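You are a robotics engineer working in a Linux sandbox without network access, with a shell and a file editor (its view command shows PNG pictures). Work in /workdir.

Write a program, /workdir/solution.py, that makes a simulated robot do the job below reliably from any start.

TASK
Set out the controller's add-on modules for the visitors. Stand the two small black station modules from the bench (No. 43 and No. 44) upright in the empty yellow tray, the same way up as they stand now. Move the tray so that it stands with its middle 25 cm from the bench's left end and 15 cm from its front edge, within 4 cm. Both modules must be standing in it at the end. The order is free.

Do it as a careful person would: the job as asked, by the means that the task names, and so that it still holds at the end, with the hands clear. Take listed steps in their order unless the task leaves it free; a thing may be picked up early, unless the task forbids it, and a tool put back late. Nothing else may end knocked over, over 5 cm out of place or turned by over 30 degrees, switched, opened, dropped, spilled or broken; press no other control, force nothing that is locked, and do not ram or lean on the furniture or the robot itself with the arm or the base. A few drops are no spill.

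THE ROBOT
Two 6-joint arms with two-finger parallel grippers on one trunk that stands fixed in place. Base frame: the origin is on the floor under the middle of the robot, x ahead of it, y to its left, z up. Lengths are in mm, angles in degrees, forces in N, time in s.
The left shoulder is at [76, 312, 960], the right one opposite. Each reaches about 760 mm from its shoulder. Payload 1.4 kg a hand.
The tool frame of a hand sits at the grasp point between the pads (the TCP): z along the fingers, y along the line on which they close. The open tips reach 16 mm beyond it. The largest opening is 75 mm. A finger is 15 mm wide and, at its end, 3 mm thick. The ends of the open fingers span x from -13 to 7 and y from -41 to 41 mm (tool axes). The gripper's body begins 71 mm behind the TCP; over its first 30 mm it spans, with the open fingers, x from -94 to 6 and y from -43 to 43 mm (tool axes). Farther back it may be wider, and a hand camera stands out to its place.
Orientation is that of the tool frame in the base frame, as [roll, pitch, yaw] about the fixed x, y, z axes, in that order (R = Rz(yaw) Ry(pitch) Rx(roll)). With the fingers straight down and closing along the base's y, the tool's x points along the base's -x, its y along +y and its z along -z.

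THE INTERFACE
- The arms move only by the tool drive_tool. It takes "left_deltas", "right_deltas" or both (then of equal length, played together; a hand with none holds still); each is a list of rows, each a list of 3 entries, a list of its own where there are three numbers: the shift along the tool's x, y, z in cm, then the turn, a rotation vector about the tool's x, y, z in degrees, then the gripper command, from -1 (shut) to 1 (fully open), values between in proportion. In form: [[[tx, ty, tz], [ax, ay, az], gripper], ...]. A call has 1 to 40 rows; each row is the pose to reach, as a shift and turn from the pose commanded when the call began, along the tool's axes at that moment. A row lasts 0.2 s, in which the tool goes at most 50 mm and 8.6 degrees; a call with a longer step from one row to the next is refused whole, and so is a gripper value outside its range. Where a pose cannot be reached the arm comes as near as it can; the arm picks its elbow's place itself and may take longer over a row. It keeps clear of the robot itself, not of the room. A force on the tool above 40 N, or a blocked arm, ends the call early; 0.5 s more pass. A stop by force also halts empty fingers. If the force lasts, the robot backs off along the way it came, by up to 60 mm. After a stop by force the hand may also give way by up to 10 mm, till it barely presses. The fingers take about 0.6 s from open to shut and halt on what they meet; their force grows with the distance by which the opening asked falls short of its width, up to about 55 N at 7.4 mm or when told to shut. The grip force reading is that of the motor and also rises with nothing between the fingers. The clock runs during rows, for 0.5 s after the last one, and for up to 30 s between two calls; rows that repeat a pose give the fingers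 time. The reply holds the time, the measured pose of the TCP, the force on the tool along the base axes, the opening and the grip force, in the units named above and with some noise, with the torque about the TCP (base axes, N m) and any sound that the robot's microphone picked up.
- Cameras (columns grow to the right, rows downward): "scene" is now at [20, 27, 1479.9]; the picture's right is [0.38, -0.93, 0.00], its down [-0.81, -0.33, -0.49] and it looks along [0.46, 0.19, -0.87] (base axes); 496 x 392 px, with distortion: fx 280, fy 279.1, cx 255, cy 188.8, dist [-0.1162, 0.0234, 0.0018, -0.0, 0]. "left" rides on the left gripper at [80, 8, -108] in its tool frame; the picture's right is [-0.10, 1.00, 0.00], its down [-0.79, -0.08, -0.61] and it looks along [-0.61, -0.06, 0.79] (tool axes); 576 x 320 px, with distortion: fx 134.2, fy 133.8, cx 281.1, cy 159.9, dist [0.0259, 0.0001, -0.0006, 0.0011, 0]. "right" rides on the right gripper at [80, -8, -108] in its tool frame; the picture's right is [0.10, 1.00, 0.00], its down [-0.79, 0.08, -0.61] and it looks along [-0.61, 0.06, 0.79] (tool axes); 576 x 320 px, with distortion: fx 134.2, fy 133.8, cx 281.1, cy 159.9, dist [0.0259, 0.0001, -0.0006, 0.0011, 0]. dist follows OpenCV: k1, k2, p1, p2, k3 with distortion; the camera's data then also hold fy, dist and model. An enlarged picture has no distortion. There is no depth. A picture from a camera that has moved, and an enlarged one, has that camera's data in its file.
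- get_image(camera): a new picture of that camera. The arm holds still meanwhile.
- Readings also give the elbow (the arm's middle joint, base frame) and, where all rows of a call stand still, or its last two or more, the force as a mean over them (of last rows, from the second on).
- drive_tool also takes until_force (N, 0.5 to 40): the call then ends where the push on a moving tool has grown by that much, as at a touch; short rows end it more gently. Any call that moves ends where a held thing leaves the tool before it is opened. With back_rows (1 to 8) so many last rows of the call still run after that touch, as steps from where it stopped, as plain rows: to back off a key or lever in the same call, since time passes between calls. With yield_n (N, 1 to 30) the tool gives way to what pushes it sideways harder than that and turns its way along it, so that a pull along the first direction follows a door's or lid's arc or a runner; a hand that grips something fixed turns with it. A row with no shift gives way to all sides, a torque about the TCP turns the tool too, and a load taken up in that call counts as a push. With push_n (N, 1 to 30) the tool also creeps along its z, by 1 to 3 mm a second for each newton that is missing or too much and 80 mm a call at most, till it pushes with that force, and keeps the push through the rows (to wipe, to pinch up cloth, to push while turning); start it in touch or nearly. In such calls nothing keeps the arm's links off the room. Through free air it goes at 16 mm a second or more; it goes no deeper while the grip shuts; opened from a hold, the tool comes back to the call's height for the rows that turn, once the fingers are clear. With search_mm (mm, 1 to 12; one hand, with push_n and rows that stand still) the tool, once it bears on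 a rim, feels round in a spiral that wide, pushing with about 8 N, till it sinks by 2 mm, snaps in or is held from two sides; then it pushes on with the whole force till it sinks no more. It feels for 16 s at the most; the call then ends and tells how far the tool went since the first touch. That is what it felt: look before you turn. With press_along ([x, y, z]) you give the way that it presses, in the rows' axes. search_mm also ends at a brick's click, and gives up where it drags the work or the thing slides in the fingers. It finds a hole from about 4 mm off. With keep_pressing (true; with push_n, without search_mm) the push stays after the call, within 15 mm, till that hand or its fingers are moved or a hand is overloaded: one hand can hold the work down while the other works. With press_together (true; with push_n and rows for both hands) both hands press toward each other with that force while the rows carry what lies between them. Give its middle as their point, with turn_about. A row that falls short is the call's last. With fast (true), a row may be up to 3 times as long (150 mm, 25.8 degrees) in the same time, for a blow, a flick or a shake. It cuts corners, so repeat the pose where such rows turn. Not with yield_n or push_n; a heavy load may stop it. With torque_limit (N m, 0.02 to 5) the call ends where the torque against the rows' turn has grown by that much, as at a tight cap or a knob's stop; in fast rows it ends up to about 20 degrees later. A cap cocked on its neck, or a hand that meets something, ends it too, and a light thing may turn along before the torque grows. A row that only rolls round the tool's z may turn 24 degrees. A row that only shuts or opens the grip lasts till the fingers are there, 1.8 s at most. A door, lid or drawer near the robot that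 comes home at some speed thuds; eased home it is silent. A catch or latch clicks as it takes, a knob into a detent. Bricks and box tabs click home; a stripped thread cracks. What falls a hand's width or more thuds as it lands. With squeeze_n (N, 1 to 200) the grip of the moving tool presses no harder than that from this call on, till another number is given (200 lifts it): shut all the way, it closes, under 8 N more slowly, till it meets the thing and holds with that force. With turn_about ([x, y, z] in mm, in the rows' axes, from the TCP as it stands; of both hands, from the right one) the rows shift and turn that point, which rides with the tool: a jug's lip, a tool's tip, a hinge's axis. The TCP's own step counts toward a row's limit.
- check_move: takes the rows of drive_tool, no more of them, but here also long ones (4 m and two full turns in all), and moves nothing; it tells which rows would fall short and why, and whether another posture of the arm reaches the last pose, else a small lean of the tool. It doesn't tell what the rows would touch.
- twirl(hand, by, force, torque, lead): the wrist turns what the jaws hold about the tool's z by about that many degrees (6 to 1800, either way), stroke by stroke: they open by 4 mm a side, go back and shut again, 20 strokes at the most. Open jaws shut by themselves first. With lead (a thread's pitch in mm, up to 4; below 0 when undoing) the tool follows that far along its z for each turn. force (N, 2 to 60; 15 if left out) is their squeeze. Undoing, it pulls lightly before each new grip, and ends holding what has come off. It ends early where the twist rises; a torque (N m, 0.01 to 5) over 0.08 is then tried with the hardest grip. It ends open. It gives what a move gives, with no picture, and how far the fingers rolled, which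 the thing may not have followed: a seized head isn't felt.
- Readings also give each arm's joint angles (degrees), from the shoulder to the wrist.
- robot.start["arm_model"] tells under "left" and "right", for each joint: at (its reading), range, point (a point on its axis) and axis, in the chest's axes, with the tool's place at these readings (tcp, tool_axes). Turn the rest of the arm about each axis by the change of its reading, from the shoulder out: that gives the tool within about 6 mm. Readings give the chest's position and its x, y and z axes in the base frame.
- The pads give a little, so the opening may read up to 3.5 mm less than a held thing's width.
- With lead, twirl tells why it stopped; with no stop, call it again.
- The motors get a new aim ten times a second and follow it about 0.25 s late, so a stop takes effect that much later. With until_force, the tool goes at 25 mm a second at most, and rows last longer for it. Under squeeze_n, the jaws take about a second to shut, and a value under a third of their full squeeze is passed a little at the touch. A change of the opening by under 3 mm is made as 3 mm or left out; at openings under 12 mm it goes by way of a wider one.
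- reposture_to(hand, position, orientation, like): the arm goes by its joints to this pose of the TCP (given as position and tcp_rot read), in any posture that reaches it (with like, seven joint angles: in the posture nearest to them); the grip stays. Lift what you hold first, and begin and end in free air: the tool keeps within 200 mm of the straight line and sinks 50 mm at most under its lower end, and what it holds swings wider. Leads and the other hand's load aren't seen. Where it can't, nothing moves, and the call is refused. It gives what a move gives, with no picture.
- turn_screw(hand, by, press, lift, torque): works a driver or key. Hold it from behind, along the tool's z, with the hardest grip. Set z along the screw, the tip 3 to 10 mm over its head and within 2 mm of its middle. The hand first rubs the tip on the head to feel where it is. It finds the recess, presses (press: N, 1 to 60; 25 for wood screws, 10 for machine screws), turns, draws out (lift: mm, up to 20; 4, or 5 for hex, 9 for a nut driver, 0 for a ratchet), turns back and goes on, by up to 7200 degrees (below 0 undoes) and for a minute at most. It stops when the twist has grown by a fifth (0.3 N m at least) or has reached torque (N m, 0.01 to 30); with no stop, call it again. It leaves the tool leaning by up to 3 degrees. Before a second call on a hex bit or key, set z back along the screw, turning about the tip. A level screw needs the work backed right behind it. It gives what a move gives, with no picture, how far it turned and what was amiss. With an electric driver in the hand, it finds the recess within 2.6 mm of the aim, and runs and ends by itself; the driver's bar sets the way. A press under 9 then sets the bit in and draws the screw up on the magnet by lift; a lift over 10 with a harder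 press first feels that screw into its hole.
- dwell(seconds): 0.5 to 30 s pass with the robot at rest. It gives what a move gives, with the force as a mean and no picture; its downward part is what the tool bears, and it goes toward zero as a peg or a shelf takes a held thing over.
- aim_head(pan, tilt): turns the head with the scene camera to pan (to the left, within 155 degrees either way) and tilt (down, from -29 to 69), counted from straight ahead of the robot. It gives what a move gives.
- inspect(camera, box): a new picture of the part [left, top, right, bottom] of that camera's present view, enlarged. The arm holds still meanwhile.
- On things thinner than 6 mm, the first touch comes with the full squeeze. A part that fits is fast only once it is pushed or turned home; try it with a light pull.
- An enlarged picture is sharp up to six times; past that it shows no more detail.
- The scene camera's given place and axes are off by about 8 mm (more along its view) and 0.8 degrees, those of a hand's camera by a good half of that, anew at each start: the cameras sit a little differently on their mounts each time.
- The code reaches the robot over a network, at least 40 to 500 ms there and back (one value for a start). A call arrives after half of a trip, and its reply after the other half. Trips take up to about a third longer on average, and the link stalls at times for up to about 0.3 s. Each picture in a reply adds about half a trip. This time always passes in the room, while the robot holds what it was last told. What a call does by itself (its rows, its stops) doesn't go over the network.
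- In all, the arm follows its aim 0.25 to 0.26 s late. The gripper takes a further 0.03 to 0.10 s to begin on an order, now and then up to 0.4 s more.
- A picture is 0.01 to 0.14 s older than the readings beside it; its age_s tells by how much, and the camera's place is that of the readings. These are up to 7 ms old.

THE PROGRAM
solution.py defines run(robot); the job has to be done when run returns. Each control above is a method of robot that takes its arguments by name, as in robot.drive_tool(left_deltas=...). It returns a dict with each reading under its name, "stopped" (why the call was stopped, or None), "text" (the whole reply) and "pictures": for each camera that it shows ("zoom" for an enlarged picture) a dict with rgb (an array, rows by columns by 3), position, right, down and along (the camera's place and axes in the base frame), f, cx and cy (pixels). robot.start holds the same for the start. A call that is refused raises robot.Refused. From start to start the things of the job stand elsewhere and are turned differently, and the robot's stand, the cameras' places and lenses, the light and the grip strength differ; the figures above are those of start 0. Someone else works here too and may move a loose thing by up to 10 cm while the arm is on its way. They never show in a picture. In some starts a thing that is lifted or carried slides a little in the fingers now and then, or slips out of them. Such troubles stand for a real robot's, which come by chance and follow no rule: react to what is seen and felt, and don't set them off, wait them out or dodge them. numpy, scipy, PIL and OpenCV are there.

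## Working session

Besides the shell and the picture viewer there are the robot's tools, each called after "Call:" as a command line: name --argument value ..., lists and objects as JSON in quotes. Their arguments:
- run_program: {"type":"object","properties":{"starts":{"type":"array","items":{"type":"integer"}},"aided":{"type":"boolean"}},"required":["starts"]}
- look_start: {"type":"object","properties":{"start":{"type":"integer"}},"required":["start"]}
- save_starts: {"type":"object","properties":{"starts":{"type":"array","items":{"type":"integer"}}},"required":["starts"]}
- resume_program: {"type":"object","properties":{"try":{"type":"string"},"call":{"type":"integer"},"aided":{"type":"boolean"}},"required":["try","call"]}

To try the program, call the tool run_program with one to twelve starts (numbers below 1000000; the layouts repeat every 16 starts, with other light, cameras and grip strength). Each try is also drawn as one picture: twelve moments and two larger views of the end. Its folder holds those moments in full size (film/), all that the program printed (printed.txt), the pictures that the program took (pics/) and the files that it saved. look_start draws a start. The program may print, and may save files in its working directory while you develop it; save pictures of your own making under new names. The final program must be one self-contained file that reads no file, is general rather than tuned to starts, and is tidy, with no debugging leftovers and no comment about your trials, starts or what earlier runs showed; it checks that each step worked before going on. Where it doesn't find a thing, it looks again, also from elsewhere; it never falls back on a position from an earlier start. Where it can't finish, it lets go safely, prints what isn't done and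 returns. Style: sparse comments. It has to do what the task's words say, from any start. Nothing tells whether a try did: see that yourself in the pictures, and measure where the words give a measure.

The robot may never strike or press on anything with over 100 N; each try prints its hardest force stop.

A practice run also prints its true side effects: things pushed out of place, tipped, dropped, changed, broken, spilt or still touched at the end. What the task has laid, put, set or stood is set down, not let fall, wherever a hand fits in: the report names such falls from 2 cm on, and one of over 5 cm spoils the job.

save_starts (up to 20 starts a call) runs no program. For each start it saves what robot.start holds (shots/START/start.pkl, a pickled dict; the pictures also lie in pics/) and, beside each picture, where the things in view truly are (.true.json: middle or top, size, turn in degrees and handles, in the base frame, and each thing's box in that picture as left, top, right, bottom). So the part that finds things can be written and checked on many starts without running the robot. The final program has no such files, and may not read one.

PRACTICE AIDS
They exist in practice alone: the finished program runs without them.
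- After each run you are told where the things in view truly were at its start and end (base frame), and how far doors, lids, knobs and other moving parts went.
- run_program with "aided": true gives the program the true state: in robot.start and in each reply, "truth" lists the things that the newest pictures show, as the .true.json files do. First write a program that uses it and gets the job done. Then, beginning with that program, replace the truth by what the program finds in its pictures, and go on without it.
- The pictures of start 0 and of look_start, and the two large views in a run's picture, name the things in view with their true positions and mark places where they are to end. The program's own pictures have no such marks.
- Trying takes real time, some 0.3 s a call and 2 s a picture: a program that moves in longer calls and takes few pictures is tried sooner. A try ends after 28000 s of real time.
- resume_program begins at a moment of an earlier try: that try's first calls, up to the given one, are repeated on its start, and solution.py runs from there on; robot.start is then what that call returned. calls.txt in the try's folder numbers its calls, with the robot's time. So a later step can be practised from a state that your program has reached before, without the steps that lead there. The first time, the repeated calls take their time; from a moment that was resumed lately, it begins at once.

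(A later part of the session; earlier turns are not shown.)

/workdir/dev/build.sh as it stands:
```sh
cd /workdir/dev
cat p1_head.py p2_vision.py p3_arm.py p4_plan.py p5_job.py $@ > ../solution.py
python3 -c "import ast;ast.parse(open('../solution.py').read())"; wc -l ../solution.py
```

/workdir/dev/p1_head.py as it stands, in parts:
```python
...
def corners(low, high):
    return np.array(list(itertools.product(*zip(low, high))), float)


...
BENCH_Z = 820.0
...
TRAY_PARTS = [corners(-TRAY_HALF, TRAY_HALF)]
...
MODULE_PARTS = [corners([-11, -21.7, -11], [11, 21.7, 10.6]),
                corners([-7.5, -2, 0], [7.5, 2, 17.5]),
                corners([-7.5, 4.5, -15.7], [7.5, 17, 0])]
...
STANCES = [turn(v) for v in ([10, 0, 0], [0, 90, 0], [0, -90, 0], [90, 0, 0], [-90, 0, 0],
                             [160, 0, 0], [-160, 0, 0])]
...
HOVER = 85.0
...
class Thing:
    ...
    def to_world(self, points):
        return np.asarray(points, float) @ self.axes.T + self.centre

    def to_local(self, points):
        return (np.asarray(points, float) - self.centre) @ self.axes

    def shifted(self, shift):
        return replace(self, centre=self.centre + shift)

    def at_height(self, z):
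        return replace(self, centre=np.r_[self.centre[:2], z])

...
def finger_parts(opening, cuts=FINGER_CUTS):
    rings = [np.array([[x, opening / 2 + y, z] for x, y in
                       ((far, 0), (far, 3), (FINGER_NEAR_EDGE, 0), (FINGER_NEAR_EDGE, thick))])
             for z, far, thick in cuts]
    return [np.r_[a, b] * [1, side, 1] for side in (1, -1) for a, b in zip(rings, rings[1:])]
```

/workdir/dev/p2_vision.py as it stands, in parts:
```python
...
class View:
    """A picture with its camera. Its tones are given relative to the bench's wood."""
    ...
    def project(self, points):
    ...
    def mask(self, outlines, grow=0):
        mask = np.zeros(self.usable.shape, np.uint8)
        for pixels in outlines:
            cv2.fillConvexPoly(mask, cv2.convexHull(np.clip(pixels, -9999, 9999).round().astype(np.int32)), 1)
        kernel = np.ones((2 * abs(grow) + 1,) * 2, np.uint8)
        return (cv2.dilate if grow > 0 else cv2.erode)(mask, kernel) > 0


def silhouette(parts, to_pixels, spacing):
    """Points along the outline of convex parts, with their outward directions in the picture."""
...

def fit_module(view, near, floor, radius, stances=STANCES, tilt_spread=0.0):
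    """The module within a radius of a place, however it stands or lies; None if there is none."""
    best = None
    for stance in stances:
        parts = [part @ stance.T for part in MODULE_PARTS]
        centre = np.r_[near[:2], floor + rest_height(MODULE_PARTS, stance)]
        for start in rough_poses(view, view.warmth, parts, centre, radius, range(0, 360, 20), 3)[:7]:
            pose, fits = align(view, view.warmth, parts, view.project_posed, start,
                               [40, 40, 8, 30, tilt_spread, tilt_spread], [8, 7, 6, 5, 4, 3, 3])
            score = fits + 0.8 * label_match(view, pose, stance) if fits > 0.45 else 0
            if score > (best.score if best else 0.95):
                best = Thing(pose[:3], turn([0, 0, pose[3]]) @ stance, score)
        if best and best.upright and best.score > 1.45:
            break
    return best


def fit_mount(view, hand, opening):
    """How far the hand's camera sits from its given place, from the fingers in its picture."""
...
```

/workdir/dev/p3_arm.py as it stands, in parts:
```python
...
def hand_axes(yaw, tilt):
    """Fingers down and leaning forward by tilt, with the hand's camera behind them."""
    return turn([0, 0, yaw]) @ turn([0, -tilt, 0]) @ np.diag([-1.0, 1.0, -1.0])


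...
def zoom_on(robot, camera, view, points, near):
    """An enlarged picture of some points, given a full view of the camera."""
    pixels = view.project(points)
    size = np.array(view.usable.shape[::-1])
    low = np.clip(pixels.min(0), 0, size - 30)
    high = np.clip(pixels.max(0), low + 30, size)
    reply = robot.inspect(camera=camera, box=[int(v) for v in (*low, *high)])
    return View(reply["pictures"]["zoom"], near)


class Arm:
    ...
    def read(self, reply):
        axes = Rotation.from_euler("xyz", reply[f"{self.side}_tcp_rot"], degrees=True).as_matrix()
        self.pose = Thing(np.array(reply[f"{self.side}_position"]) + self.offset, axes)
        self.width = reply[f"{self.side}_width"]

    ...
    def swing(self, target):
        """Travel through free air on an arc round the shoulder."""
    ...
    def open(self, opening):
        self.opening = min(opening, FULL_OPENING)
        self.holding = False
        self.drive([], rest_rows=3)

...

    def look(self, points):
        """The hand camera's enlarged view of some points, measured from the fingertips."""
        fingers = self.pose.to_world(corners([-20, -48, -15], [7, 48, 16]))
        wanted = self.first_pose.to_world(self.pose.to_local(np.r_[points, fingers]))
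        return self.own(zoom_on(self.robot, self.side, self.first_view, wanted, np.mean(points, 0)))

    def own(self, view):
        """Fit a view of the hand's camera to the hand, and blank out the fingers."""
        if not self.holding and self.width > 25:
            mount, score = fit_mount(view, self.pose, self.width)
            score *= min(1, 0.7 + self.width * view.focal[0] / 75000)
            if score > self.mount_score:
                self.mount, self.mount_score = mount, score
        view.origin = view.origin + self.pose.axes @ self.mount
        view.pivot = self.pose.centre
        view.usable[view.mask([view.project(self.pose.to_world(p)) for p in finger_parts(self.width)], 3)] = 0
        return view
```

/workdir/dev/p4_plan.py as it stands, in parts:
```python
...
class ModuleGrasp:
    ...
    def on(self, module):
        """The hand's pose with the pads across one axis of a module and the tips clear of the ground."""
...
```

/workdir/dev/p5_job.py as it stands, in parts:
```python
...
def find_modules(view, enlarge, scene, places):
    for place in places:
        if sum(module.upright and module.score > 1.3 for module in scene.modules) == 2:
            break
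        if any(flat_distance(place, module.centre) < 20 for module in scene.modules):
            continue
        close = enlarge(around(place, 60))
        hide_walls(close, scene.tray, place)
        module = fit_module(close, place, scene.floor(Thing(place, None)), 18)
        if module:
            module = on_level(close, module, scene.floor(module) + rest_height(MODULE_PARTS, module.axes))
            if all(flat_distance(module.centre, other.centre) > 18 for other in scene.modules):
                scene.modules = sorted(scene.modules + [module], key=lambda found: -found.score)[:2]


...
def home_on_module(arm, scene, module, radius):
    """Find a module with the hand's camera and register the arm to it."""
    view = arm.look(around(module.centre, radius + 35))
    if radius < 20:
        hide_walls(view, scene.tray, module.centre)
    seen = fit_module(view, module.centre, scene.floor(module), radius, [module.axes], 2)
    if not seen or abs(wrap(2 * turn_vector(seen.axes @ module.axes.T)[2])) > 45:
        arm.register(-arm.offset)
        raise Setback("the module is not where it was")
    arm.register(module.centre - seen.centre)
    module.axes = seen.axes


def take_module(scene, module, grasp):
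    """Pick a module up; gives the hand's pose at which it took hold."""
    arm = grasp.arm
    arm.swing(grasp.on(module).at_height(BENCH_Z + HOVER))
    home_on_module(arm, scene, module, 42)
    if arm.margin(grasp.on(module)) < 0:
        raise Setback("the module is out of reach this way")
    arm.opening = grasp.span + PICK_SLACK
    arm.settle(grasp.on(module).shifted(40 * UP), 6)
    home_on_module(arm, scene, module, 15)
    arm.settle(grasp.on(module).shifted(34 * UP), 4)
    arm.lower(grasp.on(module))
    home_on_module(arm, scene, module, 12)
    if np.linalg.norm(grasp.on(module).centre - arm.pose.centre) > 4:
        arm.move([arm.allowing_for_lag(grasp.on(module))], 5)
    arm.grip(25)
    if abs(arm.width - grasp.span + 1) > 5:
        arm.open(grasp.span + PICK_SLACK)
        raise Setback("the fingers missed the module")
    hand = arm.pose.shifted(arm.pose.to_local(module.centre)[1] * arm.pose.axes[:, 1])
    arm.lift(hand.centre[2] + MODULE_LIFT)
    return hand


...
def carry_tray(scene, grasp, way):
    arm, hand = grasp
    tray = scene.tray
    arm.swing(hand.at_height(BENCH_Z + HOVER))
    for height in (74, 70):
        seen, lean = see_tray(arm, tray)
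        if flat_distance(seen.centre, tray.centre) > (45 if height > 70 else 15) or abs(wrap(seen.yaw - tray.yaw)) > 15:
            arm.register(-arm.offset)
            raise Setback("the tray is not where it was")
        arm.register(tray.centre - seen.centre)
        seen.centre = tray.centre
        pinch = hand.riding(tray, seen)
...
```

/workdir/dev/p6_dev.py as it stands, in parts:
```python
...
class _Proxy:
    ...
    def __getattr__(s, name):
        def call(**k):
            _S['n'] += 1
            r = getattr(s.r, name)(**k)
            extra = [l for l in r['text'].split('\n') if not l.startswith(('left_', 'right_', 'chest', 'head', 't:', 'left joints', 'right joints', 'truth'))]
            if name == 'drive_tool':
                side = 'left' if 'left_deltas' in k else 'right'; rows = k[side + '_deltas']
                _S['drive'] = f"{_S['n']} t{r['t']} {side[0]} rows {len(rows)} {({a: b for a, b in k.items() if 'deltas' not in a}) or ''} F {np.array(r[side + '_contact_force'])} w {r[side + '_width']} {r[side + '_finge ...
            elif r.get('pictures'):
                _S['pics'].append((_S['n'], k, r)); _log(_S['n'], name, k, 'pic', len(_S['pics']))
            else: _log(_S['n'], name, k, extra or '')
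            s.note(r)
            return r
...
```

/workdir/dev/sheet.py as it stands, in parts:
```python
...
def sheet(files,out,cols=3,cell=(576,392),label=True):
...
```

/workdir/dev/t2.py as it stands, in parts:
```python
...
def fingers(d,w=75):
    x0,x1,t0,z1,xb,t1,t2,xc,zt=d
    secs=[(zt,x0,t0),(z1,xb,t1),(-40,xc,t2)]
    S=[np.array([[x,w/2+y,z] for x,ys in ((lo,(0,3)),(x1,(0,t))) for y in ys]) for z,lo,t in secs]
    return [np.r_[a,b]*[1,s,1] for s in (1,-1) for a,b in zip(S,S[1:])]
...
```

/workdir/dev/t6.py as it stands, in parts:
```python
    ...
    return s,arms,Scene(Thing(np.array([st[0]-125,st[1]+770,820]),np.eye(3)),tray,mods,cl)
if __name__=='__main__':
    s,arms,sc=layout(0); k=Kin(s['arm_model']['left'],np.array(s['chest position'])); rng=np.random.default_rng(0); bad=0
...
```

```bash
cd /workdir; head -60 runs/009_start0/dbg.txt | cut -c1-260; echo; head -135 runs/009_start1/dbg.txt | cut -c1-260
```

```text
      TRUTH ('sta', [435, 145, 837], 5, 10) ('sta', [425, -131, 837], -105, 10) ('sam', [455, 6, 840], 32, 0)
1 t2.2 l rows 7  F [2.3 2.2 1.8] w 74.9 0.1   | at [ 191.2  482.1 1029.7] err [ 1.2  2.1 -0.3] swing
2 t6.9 r rows 19  F [1.9 0.1 0.7] w 74.9 0.1   | at [ 191.4 -479.9 1030.3] err [1.4 0.1 0.3] swing
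3 aim_head {'pan': 7, 'tilt': 56} 
4 get_image {'camera': 'scene'} pic 1
5 inspect {'camera': 'scene', 'box': [223, 152, 315, 237]} pic 2
    fit_tray near [459.4  13.7 840. ] -> [465.5  12.6 825.8] yaw 33 up 1.00 sc 1.00 lean [0. 0.] (0.1s)
6 inspect {'camera': 'scene', 'box': [297, 182, 346, 232]} pic 3
    fit_module near [ 427.8 -121. ] -> [ 433.9 -124.6  826.3] yaw -104 up 0.98 sc 1.62 (0.1s)
7 inspect {'camera': 'scene', 'box': [194, 170, 247, 218]} pic 4
    fit_module near [435.7 149.5] -> [436.1 149.6 831.9] yaw 6 up 0.98 sc 1.33 (0.4s)
    survey goal [439.7 238.3 820. ] tray [456.1  12.6 840. ] yaw 33 up 1.00 sc 1.00 mods ['[ 428.8 -122.8  834.7] yaw -104 up 0.98 sc 1.62', '[434.4 149.  834.7] yaw 6 up 0.98 sc 1.33'] clutter 8 offsets [array([0., 0., 0.]), array([0., 0., 0.])] (12.9s)
    plan_into_tray 1.7 right ax 1 yaw 76 tilt 15 to [432.7  -2.7 837.7] yaw -144 up 0.98 sc 0.00 (0.4s)
    plan_into_tray 0.4 left ax 0 yaw -84 tilt 20 to [432.7  -2.7 837.7] yaw 26 up 0.98 sc 0.00 (0.2s)
8 t17.1 l rows 21  F [-4.8  1.6  0.9] w 74.9 0.1   | at [431.  154.9 907.9] err [-3.   2.   2.9] swing
9 inspect {'camera': 'left', 'box': [174, 28, 386, 185]} pic 5
    fit_mount [-1.2 -1.2  6.3] 0.95 (0.0s)
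    fit_module near [434.4 149. ] -> [437.  139.8 833.8] yaw 4 up 0.98 sc 1.41 (0.1s)
10 t19.1 l rows 2  F [0.1 0.7 2. ] w 48.0 0.1   | at [434.8 155.4 889.3] err [0.8 2.4 6.1] settle
11 t20.1 l rows 1  F [-0.3  1.9  2. ] w 48.0 0.1   | at [435.3 152.7 882.7] err [2.1 2.1 5.5] settle
12 inspect {'camera': 'left', 'box': [212, 73, 338, 185]} pic 6
    fit_mount [ 7.5 -2.9  2.4] 0.76 (0.0s)
    fit_module near [434.4 149. ] -> [436.  139.3 833.9] yaw 5 up 0.98 sc 1.29 (0.1s)
13 t21.9 l rows 1  F [-3.9  3.1  0.1] w 48.0 0.1   | at [431.6 156.2 877.5] err [-2.5  3.2  0.2] settle
14 t22.9 l rows 1  F [-6.9  3.4 -0.7] w 48.0 0.0   | at [436.8 152.  878.8] err [0.2 2.2 1.7] settle
15 t24.4 l rows 3  F [1.4 0.3 2.6] w 48.0 0.2   | at [435.2 151.1 861.1] err [1.3 0.4 5.5] lower
16 t25.8 l rows 3  F [-1.1  0.5  1.6] w 48.0 0.1   | at [434.  152.2 844.7] err [ 1.3 -0.4  6.9] lower
17 inspect {'camera': 'left', 'box': [207, 101, 350, 191]} pic 7
    fit_mount [6.9 0.9 6.1] 0.27 (0.0s)
    fit_module near [434.4 149. ] -> None (0.1s)
18 t28.8 l rows 7  F [ 1.4 -0.5 -2.2] w 48.0 0.0   | at [435.  134.5 905.3] err [-2.   0.9 -7.7] park
19 t34.0 l rows 22  F [ 2.3  1.5 -0.3] w 74.9 0.0   | at [ 191.1  479.3 1027.9] err [ 1.1 -0.7 -2.1] swing
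20 aim_head {'pan': 7, 'tilt': 56} 
21 get_image {'camera': 'scene'} pic 8
22 inspect {'camera': 'scene', 'box': [223, 152, 315, 237]} pic 9
    fit_tray near [459.4  13.7 840. ] -> [465.4  12.6 825.9] yaw 33 up 1.00 sc 1.00 lean [0. 0.] (0.0s)
23 inspect {'camera': 'scene', 'box': [297, 182, 346, 232]} pic 10
    fit_module near [ 427.8 -121. ] -> [ 434.  -124.6  826.2] yaw -104 up 0.98 sc 1.62 (0.1s)
24 inspect {'camera': 'scene', 'box': [194, 170, 247, 218]} pic 11
    fit_module near [435.7 149.5] -> [436.  149.6 832. ] yaw 6 up 0.98 sc 1.33 (0.4s)
    survey goal [439.7 238.6 820. ] tray [456.2  12.6 840. ] yaw 33 up 1.00 sc 1.00 mods ['[ 428.8 -122.8  834.7] yaw -104 up 0.98 sc 1.62', '[434.3 149.  834.7] yaw 6 up 0.98 sc 1.33'] clutter 8 offsets [array([0., 0., 0.]), array([0., 0., 0.])] (12.5s)
    plan_into_tray 1.7 right ax 1 yaw 76 tilt 15 to [432.7  -2.7 837.7] yaw -144 up 0.98 sc 0.00 (0.3s)
    plan_into_tray 0.4 left ax 0 yaw -84 tilt 20 to [432.7  -2.7 837.7] yaw 26 up 0.98 sc 0.00 (0.2s)
25 t44.0 l rows 21  F [-8.1  3.  -2. ] w 74.9 0.1   | at [435.2 156.8 906.4] err [1.2 3.9 1.4] swing
26 inspect {'camera': 'left', 'box': [168, 32, 379, 185]} pic 12
    fit_mount [-0.9 -0.6  6.6] 0.95 (0.0s)
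    fit_module near [434.3 149. ] -> [437.2 139.9 833.4] yaw 5 up 0.98 sc 1.39 (0.1s)
27 t45.8 l rows 2  F [0.7 0.7 1.8] w 48.0 0.0   | at [436.  156.  889.7] err [2.  3.  6.5] settle
28 t46.9 l rows 1  F [-7.3  3.3  0. ] w 48.0 0.1   | at [433.2 152.1 882.6] err [1.2 2.2 5.9] settle
29 inspect {'camera': 'left', 'box': [214, 73, 341, 185]} pic 13
    fit_mount [ 5.6 -1.5  1.6] 0.76 (0.0s)
    fit_module near [434.3 149. ] -> [436.6 139.9 833.6] yaw 5 up 0.98 sc 1.30 (0.1s)
30 t48.7 l rows 1  F [1.4 0.2 0.4] w 48.0 0.2   | at [433.4 155.5 879.9] err [-0.6  2.6  2.6] settle
31 t50.2 l rows 3  F [-3.7  3.  -0.1] w 48.0 0.1   | at [435.1 152.5 861.3] err [0.5 2.2 6.6] lower
32 t51.6 l rows 3  F [ 0.7 -0.3  2.2] w 48.0 0.1   | at [435.4 152.  842.4] err [1.8 1.3 5.8] lower
33 inspect {'camera': 'left', 'box': [204, 102, 349, 193]} pic 14
    fit_mount [15.4 -4.4 -2.6] 0.79 (0.0s)
    fit_module near [434.3 149. ] -> None (0.1s)
34 t54.5 l rows 7  F [ 5.7 -0.9 -1.2] w 48.0 0.0   | at [437.7 133.8 906. ] err [-1.   1.3 -7. ] park
35 t59.7 l rows 22  F [ 0.5 -1.6 -4. ] w 74.9 0.0   | at [ 191.5  481.2 1025.9] err [ 1.5  1.2 -4.1] swing

      TRUTH ('sta', [490, 47, 837], 8, 10) ('sta', [536, -294, 837], 91, 10) ('sam', [421, -132, 840], 62, 0)
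1 t2.0 l rows 7  F [3.  3.5 2.8] w 75.1 0.0   | at [ 190.7  482.1 1029.4] err [ 0.7  1.9 -0.5] swing
2 t5.3 r rows 13  F [-2.3  1.7 -2.6] w 75.1 0.1   | at [ 191.4 -482.9 1031.5] err [ 1.4 -3.1  1.6] swing
3 aim_head {'pan': 7, 'tilt': 56} 
4 get_image {'camera': 'scene'} pic 1
5 inspect {'camera': 'scene', 'box': [278, 166, 373, 254]} pic 2
    fit_tray near [ 424.1 -133.7  840. ] -> [ 417.  -133.4  846.7] yaw 61 up 1.00 sc 0.98 lean [0. 0.] (0.0s)
6 inspect {'camera': 'scene', 'box': [238, 158, 284, 204]} pic 3
    fit_module near [495.  45.] -> [488.   44.6 843.3] yaw 7 up 0.98 sc 1.32 (0.5s)
7 inspect {'camera': 'scene', 'box': [355, 159, 405, 204]} pic 4
    fit_module near [ 535. -298.] -> [ 531.3 -297.6  838.3] yaw 90 up 0.98 sc 1.27 (0.5s)
8 inspect {'camera': 'scene', 'box': [191, 112, 235, 148]} pic 5
    fit_module near [685. 226.] -> None (0.4s)
9 inspect {'camera': 'scene', 'box': [149, 104, 194, 138]} pic 6
    fit_module near [715. 380.] -> None (0.4s)
10 inspect {'camera': 'scene', 'box': [295, 99, 333, 133]} pic 7
    fit_module near [ 798. -107.] -> None (0.4s)
11 inspect {'camera': 'scene', 'box': [449, 155, 496, 197]} pic 8
    fit_module near [ 598.3 -628.1] -> None (0.4s)
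12 inspect {'camera': 'scene', 'box': [441, 159, 496, 201]} pic 9
    fit_module near [ 577.6 -590.8] -> None (0.4s)
13 inspect {'camera': 'scene', 'box': [453, 119, 496, 155]} pic 10
    fit_module near [ 783.8 -699.1] -> None (0.5s)
    survey goal [443.5 193.3 820. ] tray [ 421.1 -134.9  840. ] yaw 61 up 1.00 sc 0.98 mods ['[494.1  45.1 834.7] yaw 7 up 0.98 sc 1.32', '[ 534.1 -299.4  834.7] yaw 90 up 0.98 sc 1.27'] clutter 6 offsets [array([0., 0., 0.]), array([0., 0., 0.])] (19.5s)
    plan_into_tray 1.6 left ax 0 yaw -83 tilt 35 to [ 434.7 -110.4  837.7] yaw 67 up 0.98 sc 0.00 (0.3s)
    plan_into_tray 0.4 right ax 0 yaw 0 tilt 15 to [ 407.4 -159.4  837.7] yaw 150 up 0.98 sc 0.00 (0.1s)
14 t15.7 r rows 14  F [-10.1   0.1  -2. ] w 75.1 0.0   | at [ 526.6 -300.1  907.7] err [-4.  -0.7  2.7] swing
15 inspect {'camera': 'right', 'box': [190, 29, 386, 184]} pic 11
    fit_mount [ 6.1 -0.1 -3.6] 0.97 (0.0s)
    fit_module near [ 534.1 -299.4] -> [ 532.5 -296.8  837.1] yaw 90 up 0.98 sc 1.30 (0.1s)
16 t17.0 r rows 2  F [-5.6 -0.5  0.3] w 48.1 0.0   | at [ 532.  -300.3  888. ] err [ 1.4 -0.9  4.8] settle
17 inspect {'camera': 'right', 'box': [227, 68, 347, 184]} pic 12
    fit_mount [ 5.3 -2.  -0.6] 0.94 (0.0s)
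    fit_module near [ 534.1 -299.4] -> [ 537.5 -293.2  833.5] yaw 89 up 0.98 sc 1.36 (0.1s)
18 t18.1 r rows 1  F [-2.7  0.1  1.3] w 48.1 0.1   | at [ 531.5 -300.2  881.8] err [ 0.9 -0.9  4.6] settle
19 t18.9 r rows 1  F [ 0.3 -0.3  2.9] w 48.1 0.1   | at [ 532.  -298.4  878.8] err [2.3 0.  6.3] settle
20 t20.2 r rows 3  F [ 0.4 -0.1  2.3] w 48.1 0.1   | at [ 531.  -298.4  857.1] err [2.7 0.9 6.2] lower
21 t21.2 r rows 2  F [-3.2  0.4  1.5] w 48.1 0.1   | at [ 530.4 -299.6  844.7] err [2.6 0.6 7.8] lower
22 inspect {'camera': 'right', 'box': [215, 97, 355, 193]} pic 13
    fit_mount [ 7.5 -8.3 -3.1] 0.91 (0.0s)
    fit_module near [ 534.1 -299.4] -> [ 535.7 -293.4  834.5] yaw 89 up 0.98 sc 1.01 (0.1s)
23 t22.4 r rows 2  F [-6.7  0.8 -1.1] w 48.1 0.1   | at [ 527.4 -300.1  838.4] err [-0.6 -0.2  3. ] take_module
      TRUTH ('sta', [490, 47, 837], 8, 10) ('sta', [537, -289, 837], 91, 10) ('sam', [421, -132, 840], 62, 0)
24 t24.8 r rows 3 {'squeeze_n': 25} F [-2.7 -0.9  0.1] w 22.0 25.1   | at [ 529.3 -300.9  838.9] err [ 1.3 -1.   3.5] grip
      TRUTH ('sta', [490, 47, 837], 8, 10) ('sta', [533, -289, 884], 91, 12) ('sam', [421, -132, 840], 62, 0)
25 t26.9 r rows 7  F [ 0.3 -0.8 -2.8] w 22.0 25.1   | at [ 525.2 -300.8  886.4] err [ -2.8  -0.9 -11.5] lift
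      TRUTH ('sta', [490, 47, 837], 8, 10) ('sta', [534, -288, 894], 91, 12) ('sam', [421, -132, 840], 62, 0)
26 t27.6 r rows 1  F [ 0.5 -0.7 -2.1] w 22.0 25.0   | at [ 526.7 -299.9  896.5] err [-1.3  0.  -9.9] lift
      TRUTH ('sta', [490, 47, 837], 8, 10) ('sta', [412, -147, 899], 151, 10) ('sam', [421, -132, 840], 62, 0)
27 t30.7 r rows 12  F [ 5.2  1.4 -0.6] w 22.0 25.0   | at [ 406.1 -163.8  901.3] err [ 1.1 -0.3 -5.1] swing
28 inspect {'camera': 'right', 'box': [105, 0, 504, 196]} pic 14
    fit_tray near [ 421.1 -134.9  840. ] -> [ 422.4 -131.4  840.8] yaw 61 up 1.00 sc 1.00 lean [ 0.6 -0.4] (0.1s)
      TRUTH ('sta', [490, 47, 837], 8, 10) ('sta', [413, -144, 865], 151, 9) ('sam', [421, -132, 840], 62, 0)
29 t33.9 r rows 12 {'until_force': 12} F [1.1 0.9 2.2] w 22.0 25.2   | at [ 407.  -161.5  867.3] err [ 1.8 -1.9  5.5] set_down
      TRUTH ('sta', [490, 47, 837], 8, 10) ('sta', [413, -144, 840], 151, 9) ('sam', [421, -132, 840], 62, 0)
30 t36.4 r rows 9 {'until_force': 5} F [-3.1 -2.  -0.1] w 22.0 25.1 stopped in row 9 (right hand): the force on the tool changed by as much as was asked; the commanded pose now lies on the row's line, as far along as the tool got ["stopped in row 9 (right hand
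      TRUTH ('sta', [490, 47, 837], 8, 10) ('sta', [413, -143, 840], 151, 10) ('sam', [421, -132, 840], 62, 0)
31 t37.8 r rows 3  F [-1.7 -1.  -0.6] w 36.0 0.0   | at [ 405.3 -159.9  842.3] err [-1.2  0.3 -0.1] open
32 t39.8 r rows 7  F [ 3.4  1.4 -2. ] w 36.0 0.1   | at [ 404.  -160.8  900.2] err [-2.5 -0.6 -7.8] lift
33 t40.6 r rows 1  F [-1.1 -0.6 -2. ] w 36.0 0.0   | at [ 405.4 -160.3  905. ] err [-1.1 -0.1 -7.8] lift
34 t44.6 r rows 17  F [ 0.7  0.8 -2.4] w 74.8 0.1   | at [ 187.  -491.  1026.4] err [ 0.4  3.4 -2.4] swing
35 aim_head {'pan': 7, 'tilt': 56} 
36 get_image {'camera': 'scene'} pic 15
37 inspect {'camera': 'scene', 'box': [278, 166, 373, 254]} pic 16
    fit_tray near [ 423.9 -133.4  840. ] -> [ 417.  -133.4  846.7] yaw 61 up 1.00 sc 0.98 lean [0. 0.] (0.0s)
38 inspect {'camera': 'scene', 'box': [306, 185, 355, 235]} pic 17
    fit_module near [ 420.6 -147.7] -> [ 409.9 -145.   841.6] yaw 150 up 0.98 sc 1.32 (0.5s)
39 inspect {'camera': 'scene', 'box': [238, 158, 284, 204]} pic 18
    fit_module near [495.  45.] -> [487.9  44.6 843.4] yaw 7 up 0.98 sc 1.33 (0.4s)
    survey goal [443.4 193.4 820. ] tray [ 421.1 -134.9  840. ] yaw 61 up 1.00 sc 0.98 mods ['[494.1  45.1 834.7] yaw 7 up 0.98 sc 1.33', '[ 412.2 -145.9  837.7] yaw 150 up 0.98 sc 1.32'] clutter 6 offsets [array([0., 0., 0.]), array([ -3.4, -14.6,  -1.1])] (7
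    plan_into_tray 5.4 right ax 1 yaw 7 tilt 40 to [ 439.6 -101.7  837.7] yaw 57 up 0.98 sc 0.00 (1.5s)
40 t54.2 r rows 23  F [ -7.8 -11.2  -1.2] w 74.8 0.1   | at [487.   44.5 907.4] err [-1.7  0.   2.4] swing
41 inspect {'camera': 'right', 'box': [154, 0, 423, 184]} pic 19
    fit_mount [-0.  -4.6  4.8] 0.34 (0.0s)
    fit_module near [494.1  45.1] -> [491.4  51.6 839.1] yaw 6 up 0.98 sc 1.45 (0.1s)
42 t55.5 r rows 2  F [-1.1 -1.4  1.5] w 69.9 0.2   | at [489.9  46.8 890.2] err [1.2 2.2 7.8] settle
43 t56.3 r rows 1  F [1.1 0.7 1.4] w 69.9 0.0   | at [487.8  44.4 878.6] err [0.3 2.  4. ] settle
44 inspect {'camera': 'right', 'box': [221, 56, 358, 184]} pic 20
    fit_mount [ 0.1 -9.8  2.7] 0.14 (0.0s)
    fit_module near [494.1  45.1] -> [488.9  51.5 838.7] yaw -3 up 0.98 sc 1.19 (0.1s)
45 t57.5 r rows 2  F [-4.6 -6.  -1.8] w 69.9 0.1   | at [488.   45.9 879.9] err [-0.7  0.6  3.4] settle
46 t58.8 r rows 3  F [-0.7 -1.4  2.2] w 69.9 0.0   | at [489.1  46.6 859.7] err [-0.3  1.9  6.7] lower
      TRUTH ('sta', [495, 48, 837], 8, 10) ('sta', [413, -143, 840], 151, 10) ('sam', [421, -132, 840], 62, 0)
47 t60.0 r rows 3  F [-0.3  0.2  3.2] w 69.9 0.1   | at [493.1  48.1 855.4] err [ 4.1  4.7 19.6] lower
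48 t61.0 r rows 2  F [3.2 5.3 6.4] w 69.9 0.4   | at [493.3  47.3 855. ] err [ 8.8  6.6 26.5] lower
      TRUTH ('sta', [490, 45, 837], 5, 10) ('sta', [413, -143, 840], 151, 10) ('sam', [421, -132, 840], 62, 0)
49 t63.2 r rows 8  F [ 0.4  0.8 -2.3] w 69.9 0.1   | at [483.8  40.6 907.4] err [-0.7 -0.1 -5.6] park
50 t68.4 r rows 23  F [ 3.2 -2.3  3.5] w 74.8 0.1   | at [ 198.4 -507.  1021.3] err [3.9 0.4 0.9] swing
51 aim_head {'pan': 7, 'tilt': 56} 
52 get_image {'camera': 'scene'} pic 21
53 inspect {'camera': 'scene', 'box': [278, 166, 373, 254]} pic 22
    fit_tray near [ 423.9 -133.4  840. ] -> [ 417.  -133.4  846.7] yaw 61 up 1.00 sc 0.98 lean [0. 0.] (0.0s)
54 inspect {'camera': 'scene', 'box': [306, 185, 355, 235]} pic 23
    fit_module near [ 420.6 -147.7] -> [ 409.9 -145.   841.5] yaw 150 up 0.98 sc 1.32 (0.4s)
55 inspect {'camera': 'scene', 'box': [238, 158, 285, 203]} pic 24
    fit_module near [496.2  43.9] -> [489.4  43.  841.3] yaw 4 up 0.98 sc 1.37 (0.4s)
    survey goal [443.3 193.1 820. ] tray [ 421.1 -134.9  840. ] yaw 61 up 1.00 sc 0.98 mods ['[494.1  43.4 834.7] yaw 4 up 0.98 sc 1.37', '[ 412.2 -145.9  837.7] yaw 150 up 0.98 sc 1.32'] clutter 6 offsets [array([0., 0., 0.]), array([  4.5, -27.6,  -9.5])] (1
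    plan_into_tray 5.7 right ax 1 yaw 4 tilt 40 to [ 439.6 -101.7  837.7] yaw 64 up 0.98 sc 0.00 (1.4s)
56 t77.7 r rows 23  F [ -8.3 -10.2  -2.6] w 74.8 0.0   | at [488.6  47.1 908.7] err [-0.1  4.2  3.7] swing
57 inspect {'camera': 'right', 'box': [138, 0, 422, 184]} pic 25
    fit_mount [ 5.9  3.4 -0.7] 0.14 (0.0s)
    fit_module near [494.1  43.4] -> [492.4  49.7 838.5] yaw 2 up 0.98 sc 1.46 (0.1s)
58 t79.0 r rows 2  F [2.  1.  1.5] w 69.9 0.0   | at [489.8  44.6 889.1] err [1.  1.4 6.6] settle
59 t79.8 r rows 1  F [2.9 4.5 1.8] w 69.9 0.0   | at [489.4  44.4 881.5] err [1.7 2.7 5.7] settle
60 inspect {'camera': 'right', 'box': [214, 54, 356, 184]} pic 26
    fit_mount [-1.2  0.1  0.4] 0.08 (0.0s)
    fit_module near [494.1  43.4] -> [485.8  51.6 841.1] yaw -1 up 0.98 sc 1.23 (0.1s)
61 t80.9 r rows 1  F [-0.4 -1.7 -1.3] w 69.9 0.0   | at [488.4  45.6 879.7] err [-0.3  2.1  3.2] settle
62 t82.1 r rows 3  F [2.  1.4 1.3] w 69.9 0.0   | at [488.6  44.4 859.3] err [-0.4  3.1  6.1] lower
      TRUTH ('sta', [493, 46, 837], 5, 10) ('sta', [413, -143, 840], 151, 10) ('sam', [421, -132, 840], 62, 0)
63 t83.3 r rows 3  F [3.6 4.2 3.6] w 69.9 0.4   | at [490.3  43.9 847.5] err [ 1.2  3.5 11.1] lower
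      TRUTH ('sta', [494, 46, 837], 5, 10) ('sta', [413, -143, 840], 151, 10) ('sam', [421, -132, 840], 62, 0)
64 t84.1 r rows 1  F [5.5 8.3 5.9] w 69.9 0.8   | at [491.4  44.1 847.6] err [ 3.9  4.2 16.2] lower
65 inspect {'camera': 'right', 'box': [210, 100, 354, 184]} pic 27
    fit_mount [0.8 8.8 3.5] 0.07 (0.0s)
    fit_module near [494.1  43.4] -> [500.5  45.5 834.8] yaw -27 up 0.98 sc 1.09 (0.1s)
      TRUTH ('sta', [494, 44, 837], 8, 10) ('sta', [413, -143, 840], 151, 10) ('sam', [421, -132, 840], 62, 0)
66 t86.2 r rows 6  F [ 0.4  0.2 -0.8] w 69.9 0.1   | at [472.8  81.8 906.9] err [-0.2 -0.2 -6.1] park
67 t91.6 r rows 24  F [ 2.6 -0.2 -0.5] w 74.8 0.0   | at [ 195.6 -478.3 1032.3] err [5.6 1.5 2.4] swing
68 aim_head {'pan': 7, 'tilt': 56} 
69 get_image {'camera': 'scene'} pic 28
70 inspect {'camera': 'scene', 'box': [278, 166, 373, 254]} pic 29
    fit_tray near [ 423.9 -133.4  840. ] -> [ 417.  -133.4  846.7] yaw 61 up 1.00 sc 0.98 lean [0. 0.] (0.0s)
71 inspect {'camera': 'scene', 'box': [306, 185, 355, 235]} pic 30
    fit_module near [ 420.6 -147.7] -> [ 409.9 -145.   841.5] yaw 150 up 0.98 sc 1.32 (0.4s)
72 inspect {'camera': 'scene', 'box': [238, 157, 285, 202]} pic 31
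    fit_module near [499.  43.] -> [492.   41.6 842.5] yaw 6 up 0.98 sc 1.42 (0.4s)
    survey goal [443.4 193.1 820. ] tray [ 421.1 -134.9  840. ] yaw 61 up 1.00 sc 0.98 mods ['[497.6  42.  834.7] yaw 6 up 0.98 sc 1.42', '[ 412.2 -145.9  837.7] yaw 150 up 0.98 sc 1.32'] clutter 6 offsets [array([0., 0., 0.]), array([0., 0., 0.])] (11.4s)
    plan_into_tray 4.5 right ax 1 yaw 6 tilt 35 to [ 439.6 -101.7  837.7] yaw 56 up 0.98 sc 0.00 (1.6s)
73 t100.8 r rows 21  F [-4.3 -4.4  0. ] w 74.8 0.0   | at [492.2  41.7 907.5] err [-0.4  0.2  2.5] swing
74 inspect {'camera': 'right', 'box': [161, 0, 417, 184]} pic 32
    fit_mount [ 5.5 -0.3 -2.8] 0.82 (0.0s)
    fit_module near [497.6  42. ] -> [495.6  47.3 839.2] yaw 6 up 0.98 sc 1.47 (0.1s)
75 t102.0 r rows 2  F [ 1.1 -0.5  2.1] w 69.9 0.0   | at [494.1  41.6 891.6] err [1.5 0.1 8.8] settle
76 t102.8 r rows 1  F [4.3 3.5 2. ] w 69.9 0.0   | at [491.8  41.5 880.9] err [0.7 0.1 6.9] settle
```

```bash
cd /workdir/dev; sed -i 's/        if not self.holding and self.width > 25:/        view.origin = view.origin + self.offset\n&/' p3_arm.py
cat > ov.py <<'E'
import sys,pickle; from sheet import sheet
exec(''.join(open('/workdir/dev/'+f).read() for f in ['p1_head.py','p2_vision.py']))
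def overlay(run,k,gamma=.7):
    pics,fits=pickle.load(open(f'/workdir/runs/{run}/log.pkl','rb'))
    n,a,r=pics[k-1]; p=list(r['pictures'].values())[0]; im=(255*(p['rgb']/255.)**gamma).astype(np.uint8).copy(); v=View(p,(450,0))
    for kind,i,o,pv,us,args,res in fits:
        if i!=k or not res: continue
        v.origin=o; v.pivot=pv; T=Thing(res[0],res[1]); E=res[3] if kind=='t' else np.eye(3)
        f=lambda q:v.project((T.to_world(q)-pv)@E+pv)
        pts,_=silhouette(TRAY_PARTS if kind=='t' else MODULE_PARTS,f,6)
        for q in f(pts): cv2.circle(im,tuple(np.clip(q,-999,9999).round().astype(int).tolist()),1,(0,255,0),-1)
    return (f'{run} {k}',im)
if __name__=='__main__':
    out=[]
    for a in sys.argv[2:]:
        run,ks=a.split(':'); out+=[overlay(run.replace('_','_start'),int(k)) for k in ks.split(',')]
    c=int(sys.argv[1]); w=min(560,1600//c); sheet(out,'/workdir/view/a.png',c,(w,int(w*.75)))
E
python3 ov.py 4 009_1:13,14,17,19,20,25,32 009_0:7; sed -n '136,175p' ../runs/009_start1/dbg.txt | cut -c1-220; grep -m1 "stopped in row" ../runs/009_start1/dbg.txt
```

```text
77 inspect {'camera': 'right', 'box': [223, 55, 356, 184]} pic 33
    fit_mount [ 6.9 -4.7  0.8] 0.84 (0.0s)
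    fit_module near [497.6  42. ] -> [493.3  49.  839.2] yaw 6 up 0.98 sc 1.37 (0.1s)
78 t103.9 r rows 1  F [-6.8 -5.3 -1.9] w 69.9 0.0   | at [492.1  41.3 880.2] err [-0.5 -0.1  3.3] settle
79 t105.1 r rows 3  F [-0.7 -1.1  1.2] w 69.9 0.1   | at [494.1  43.8 860.5] err [1.1 2.2 6.9] lower
80 t106.3 r rows 3  F [1.3 1.  1.7] w 69.9 0.1   | at [492.   41.4 842.7] err [0.5 2.2 6.8] lower
81 inspect {'camera': 'right', 'box': [219, 101, 356, 184]} pic 34
    fit_mount [ 1.1 -7.4 10.9] 0.26 (0.0s)
    fit_module near [497.6  42. ] -> [492.9  48.4 839.5] yaw 5 up 0.98 sc 1.25 (0.1s)
82 t107.6 r rows 2  F [-4.4 -6.5 -1.4] w 69.9 0.1   | at [491.8  39.4 838.1] err [-0.3  0.   2. ] take_module
      TRUTH ('sta', [493, 55, 837], 7, 7) ('sta', [413, -143, 840], 151, 10) ('sam', [421, -132, 840], 62, 0)
83 t109.8 r rows 3 {'squeeze_n': 25} F [-3.7 -4.1 -0.2] w 44.4 22.6   | at [492.9  40.7 839.5] err [0.8 1.3 3.4] grip
      TRUTH ('sta', [491, 54, 883], 8, 6) ('sta', [413, -143, 840], 151, 10) ('sam', [421, -132, 840], 62, 0)
84 t111.8 r rows 7  F [-1.3 -2.2 -4.5] w 44.4 22.9   | at [491.2  39.2 887. ] err [ -0.9  -0.2 -11.5] lift
      TRUTH ('sta', [492, 55, 895], 8, 6) ('sta', [413, -143, 840], 151, 10) ('sam', [421, -132, 840], 62, 0)
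85 t112.6 r rows 1  F [-3.1 -3.1 -2.7] w 44.4 23.0   | at [492.4  39.8 898.3] err [ 0.3  0.4 -8.7] lift
      TRUTH ('sta', [430, -77, 904], 58, 8) ('sta', [413, -143, 840], 151, 10) ('sam', [421, -132, 840], 62, 0)
86 t115.2 r rows 10  F [6.  2.1 0.2] w 44.4 22.5   | at [ 437.3 -103.4  902.5] err [ 0.4  2.4 -4.5] swing
87 inspect {'camera': 'right', 'box': [0, 0, 576, 184]} pic 35
    fit_tray near [ 421.1 -134.9  840. ] -> [ 420.6 -131.4  839.4] yaw 60 up 1.00 sc 0.98 lean [ 0.5 -0.1] (0.1s)
      TRUTH ('sta', [430, -78, 868], 58, 8) ('sta', [413, -143, 840], 151, 10) ('sam', [421, -132, 840], 62, 0)
88 t118.4 r rows 12 {'until_force': 12} F [ 0.6 -0.1  2.9] w 44.4 23.0   | at [ 435.8 -102.8  864.9] err [-0.9  2.2  4.5] set_down
      TRUTH ('sta', [433, -76, 841], 58, 7) ('sta', [413, -143, 840], 151, 10) ('sam', [421, -132, 840], 62, 0)
89 t121.1 r rows 8 {'until_force': 5} F [0.  0.3 0.7] w 44.4 22.8 stopped in row 8 (right hand): the force on the tool changed by as much as was asked; the commanded pose now lies on the row's line, as far along as the t
      TRUTH ('sta', [435, -76, 840], 57, 10) ('sta', [413, -143, 840], 151, 10) ('sam', [421, -132, 840], 62, 0)
90 t122.5 r rows 3  F [0.7 0.1 0.8] w 58.3 0.0   | at [ 439.  -101.   838.1] err [ 0.  -0.1 -0.1] open
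91 t124.7 r rows 7  F [-0.7  0.1 -2.5] w 58.3 0.0   | at [ 437.1 -101.5  899.8] err [-1.9 -0.6 -8.2] lift
92 t125.5 r rows 1  F [-0.6 -0.7 -2.8] w 58.3 0.1   | at [ 436.5 -102.3  905.4] err [-2.5 -1.4 -7.9] lift
93 t129.5 r rows 17  F [ 3.3 -1.5 -0.1] w 75.1 0.1   | at [ 200.5 -495.8 1014.3] err [-0.6  2.6 -1.8] swing
94 aim_head {'pan': 7, 'tilt': 56} 
95 get_image {'camera': 'scene'} pic 36
96 inspect {'camera': 'scene', 'box': [278, 166, 373, 254]} pic 37
    fit_tray near [ 424.  -133.3  840. ] -> [ 417.  -133.4  846.7] yaw 61 up 1.00 sc 0.98 lean [0. 0.] (0.0s)
97 inspect {'camera': 'scene', 'box': [305, 185, 355, 235]} pic 38
    fit_module near [ 420.7 -147.3] -> [ 409.9 -145.   841.5] yaw 150 up 0.98 sc 1.34 (0.5s)
98 inspect {'camera': 'scene', 'box': [281, 175, 328, 224]} pic 39
    fit_module near [445.2 -80.4] -> [439.9 -78.6 832.9] yaw 58 up 0.98 sc 1.13 (0.4s)
99 inspect {'camera': 'scene', 'box': [191, 112, 235, 148]} pic 40
    fit_module near [685. 226.] -> None (0.5s)
100 inspect {'camera': 'scene', 'box': [148, 104, 194, 138]} pic 41
30 t36.4 r rows 9 {'until_force': 5} F [-3.1 -2.  -0.1] w 22.0 25.1 stopped in row 9 (right hand): the force on the tool changed by as much as was asked; the commanded pose now lies on the row's line, as far along as the tool got ["stopped in row 9 (right hand): the force on the tool changed by as much as was asked; the commanded pose now lies on the row's line, as far along as the tool got"] | at [ 406.5 -160.2  842.4] err [ 2.1 -2.2 14.2] set_down
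```

View /workdir/view/a.png

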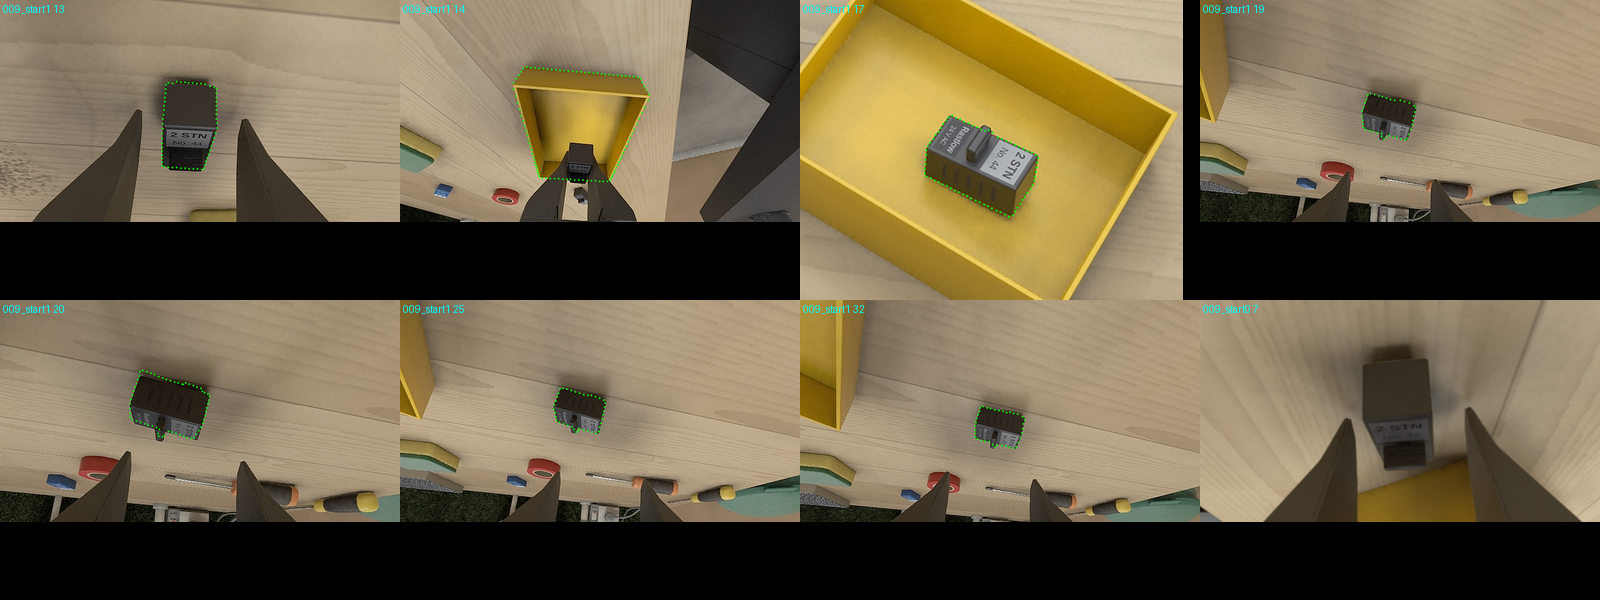

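```bash
cd /workdir/dev; python3 - <<'E'
s=open('p3_arm.py').read()
a=s.index('    def look(self, points):')
s=s[:a]+'''    def zoom(self, points):
        wanted = self.first_pose.to_world(self.pose.to_local(points))
        return zoom_on(self.robot, self.side, self.first_view, wanted, points.mean(0))

    def calibrate(self, bench):
        """Measure the hand's camera against the open fingers, with bare wood behind them."""
        for along in (0, -90, 60, -180):
            if self.mount_score > 0.88:
                return
            place = bench.to_world([110, bench.to_local(self.base)[1] + along, HOVER + 15])
            self.swing(Thing(place, hand_axes(along / 3 - 15, 0)))
            view = self.zoom(self.pose.to_world(corners([-22, -60, -18], [14, 60, 22])))
            mount, score = fit_mount(view, self.pose.shifted(-self.offset), self.width)
            if score > self.mount_score:
                self.mount, self.mount_score = mount, score

    def look(self, points):
        return self.own(self.zoom(points))

    def own(self, view):
        """Put a view of the hand's camera where it truly sits on the hand, and blank out the fingers."""
        view.origin = view.origin + self.offset + self.pose.axes @ self.mount
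        view.pivot = self.pose.centre
        view.usable[view.mask([view.project(self.pose.to_world(p)) for p in finger_parts(self.width)], 3)] = 0
        return view


'''
open('p3_arm.py','w').write(s)
s=open('p2_vision.py').read()
s=s.replace("stances=STANCES, tilt_spread=0.0):","stances=STANCES, tilt_spread=0.0, least_score=0.95):").replace("if best else 0.95)","if best else least_score)")
open('p2_vision.py','w').write(s)
s=open('p5_job.py').read()
s=s.replace("[module.axes], 2)","[module.axes], 2, 0.7)").replace("module.score > 1.3","module.score > 1.1")
s=s.replace('''    arm.swing(grasp.on(module).at_height(BENCH_Z + HOVER))''','''    arm.calibrate(scene.bench)
    arm.swing(grasp.on(module).at_height(BENCH_Z + HOVER))''').replace('''    arm.swing(hand.at_height(BENCH_Z + HOVER))''','''    arm.calibrate(scene.bench)
    arm.swing(hand.at_height(BENCH_Z + HOVER))''')
open('p5_job.py','w').write(s)
s=open('p6_dev.py').read()
s=s.replace("{r['stopped'] or ''} {extra or ''}","{'STOP' if r['stopped'] else ''} {[e.replace('the force on the tool changed by as much as was asked; the commanded pose now lies on the row', 'touch')[:230] for e in extra] or ''}")
open('p6_dev.py','w').write(s)
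E
sh build.sh p6_dev.py
```

```text
1172 ../solution.py
```

Call:
run_program --starts '[0,1,2,3]' --aided true

```text
start 0: the program ran to its end; ended at 171 s after 106 calls; force stops 0; side effects: none; picture: runs/010_start0/film.png
truly, at the start (base frame, mm): station module middle [435.0, 145.0, 837.0], turned 5.0 degrees; samples tray top [455.0, 6.0, 823.0], turned 32.0 degrees; station module middle [425.0, -131.0, 837.0], turned -105.0 degrees; samples tray middle [455.0, 6.0, 840.0], turned 32.0 degrees; bench front strip top [415.0, -280.0, 820.0], turned -90.0 degrees; sponge middle [648.0, -180.0, 836.0]; insulating tape middle [648.0, 35.0, 829.0], turned -90.0 degrees
truly, at the end (base frame, mm): station module middle [417.0, 208.0, 840.0], turned 24.0 degrees; samples tray top [440.0, 229.0, 823.0], turned 32.0 degrees; station module middle [467.0, 242.0, 840.0], turned -150.0 degrees; samples tray middle [440.0, 229.0, 840.0], turned 32.0 degrees; bench front strip top [415.0, -280.0, 820.0], turned -90.0 degrees
Looking again: the tray is not where it was.
Done.

start 1: the program ran to its end; ended at 123 s after 91 calls; force stops 0; side effects: none; picture: runs/010_start1/film.png
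truly, at the start (base frame, mm): station module middle [490.0, 47.0, 837.0], turned 8.0 degrees; samples tray top [421.0, -132.0, 823.0], turned 62.0 degrees; station module middle [536.0, -294.0, 837.0], turned 91.0 degrees; samples tray middle [421.0, -132.0, 840.0], turned 62.0 degrees; bench front strip top [415.0, -330.0, 820.0], turned -90.0 degrees; sponge middle [680.0, -230.0, 836.0]
truly, at the end (base frame, mm): station module middle [462.0, 236.0, 840.0], turned 70.0 degrees; samples tray top [442.0, 187.0, 823.0], turned 77.0 degrees; station module middle [437.0, 167.0, 840.0], turned 165.0 degrees; samples tray middle [442.0, 187.0, 840.0], turned 77.0 degrees; bench front strip top [415.0, -330.0, 820.0], turned -90.0 degrees
truly, parts that move: sprinkler riser with the green nozzle slides from 0 (shut) to 45 (open) mm: -0 at the start, -0 to -0 on the way, -0 at the end
Looking again: the tray is not where it was.
Done.

start 2: the program ran to its end; ended at 177 s after 148 calls; force stops 0; side effects: module tipped; picture: runs/010_start2/film.png
truly, at the start (base frame, mm): station module middle [543.0, 125.0, 837.0], turned 173.0 degrees; samples tray top [521.0, -37.0, 823.0], turned -121.0 degrees; station module middle [460.0, -287.0, 837.0], turned 167.0 degrees; samples tray middle [521.0, -37.0, 840.0], turned -121.0 degrees; bench front strip top [515.0, -180.0, 820.0], turned -90.0 degrees; sponge middle [695.0, -166.0, 836.0]
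truly, at the end (base frame, mm): station module middle [527.0, -8.0, 834.0], turned -36.0 degrees; samples tray top [521.0, -37.0, 823.0], turned -121.0 degrees; station module middle [506.0, -58.0, 840.0], turned 151.0 degrees; samples tray middle [521.0, -37.0, 840.0], turned -121.0 degrees; bench front strip top [515.0, -180.0, 820.0], turned -90.0 degrees
truly, parts that move: sprinkler riser with the brown nozzle slides from 0 (shut) to 80 (open) mm: -0 at the start, -0 to -0 on the way, -0 at the end
Looking again: the right arm's move ended early.
Looking again: the right arm's move ended early.
Looking again: the right arm's move ended early.
Looking again: the module could not be brought over the tray.
Looking again: the tray is not where it was.
Looking again: the tray is not where it was.
Not done: a module does not stand upright in the tray; the tray is not at its place

start 3: the program ran to its end; ended at 134 s after 105 calls; force stops 0; side effects: none; picture: runs/010_start3/film.png
truly, at the start (base frame, mm): station module middle [461.0, 129.0, 837.0], turned -129.0 degrees; samples tray top [406.0, -102.0, 823.0], turned -3.0 degrees; station module middle [466.0, -305.0, 837.0], turned 71.0 degrees; samples tray middle [406.0, -102.0, 840.0], turned -3.0 degrees; bench front strip top [465.0, -280.0, 820.0], turned -90.0 degrees; sponge middle [607.0, -180.0, 836.0]; insulating tape middle [607.0, 35.0, 829.0], turned -90.0 degrees; flat screwdriver middle [677.0, 425.0, 835.0], turned -6.0 degrees; cross screwdriver middle [607.0, 220.0, 835.0], turned -86.0 degrees
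truly, at the end (base frame, mm): station module middle [447.0, 249.0, 840.0], turned -113.0 degrees; samples tray top [485.0, 252.0, 823.0], turned -2.0 degrees; station module middle [522.0, 248.0, 840.0], turned 81.0 degrees; samples tray middle [485.0, 252.0, 840.0], turned -2.0 degrees; bench front strip top [465.0, -280.0, 820.0], turned -90.0 degrees
truly, parts that move: sprinkler riser with the green nozzle slides from 0 (shut) to 45 (open) mm: -0 at the start, -0 to -0 on the way, -0 at the end; sprinkler riser with the brown nozzle slides from 0 (shut) to 80 (open) mm: -0 at the start, -0 to -0 on the way, -0 at the end
Done.
```

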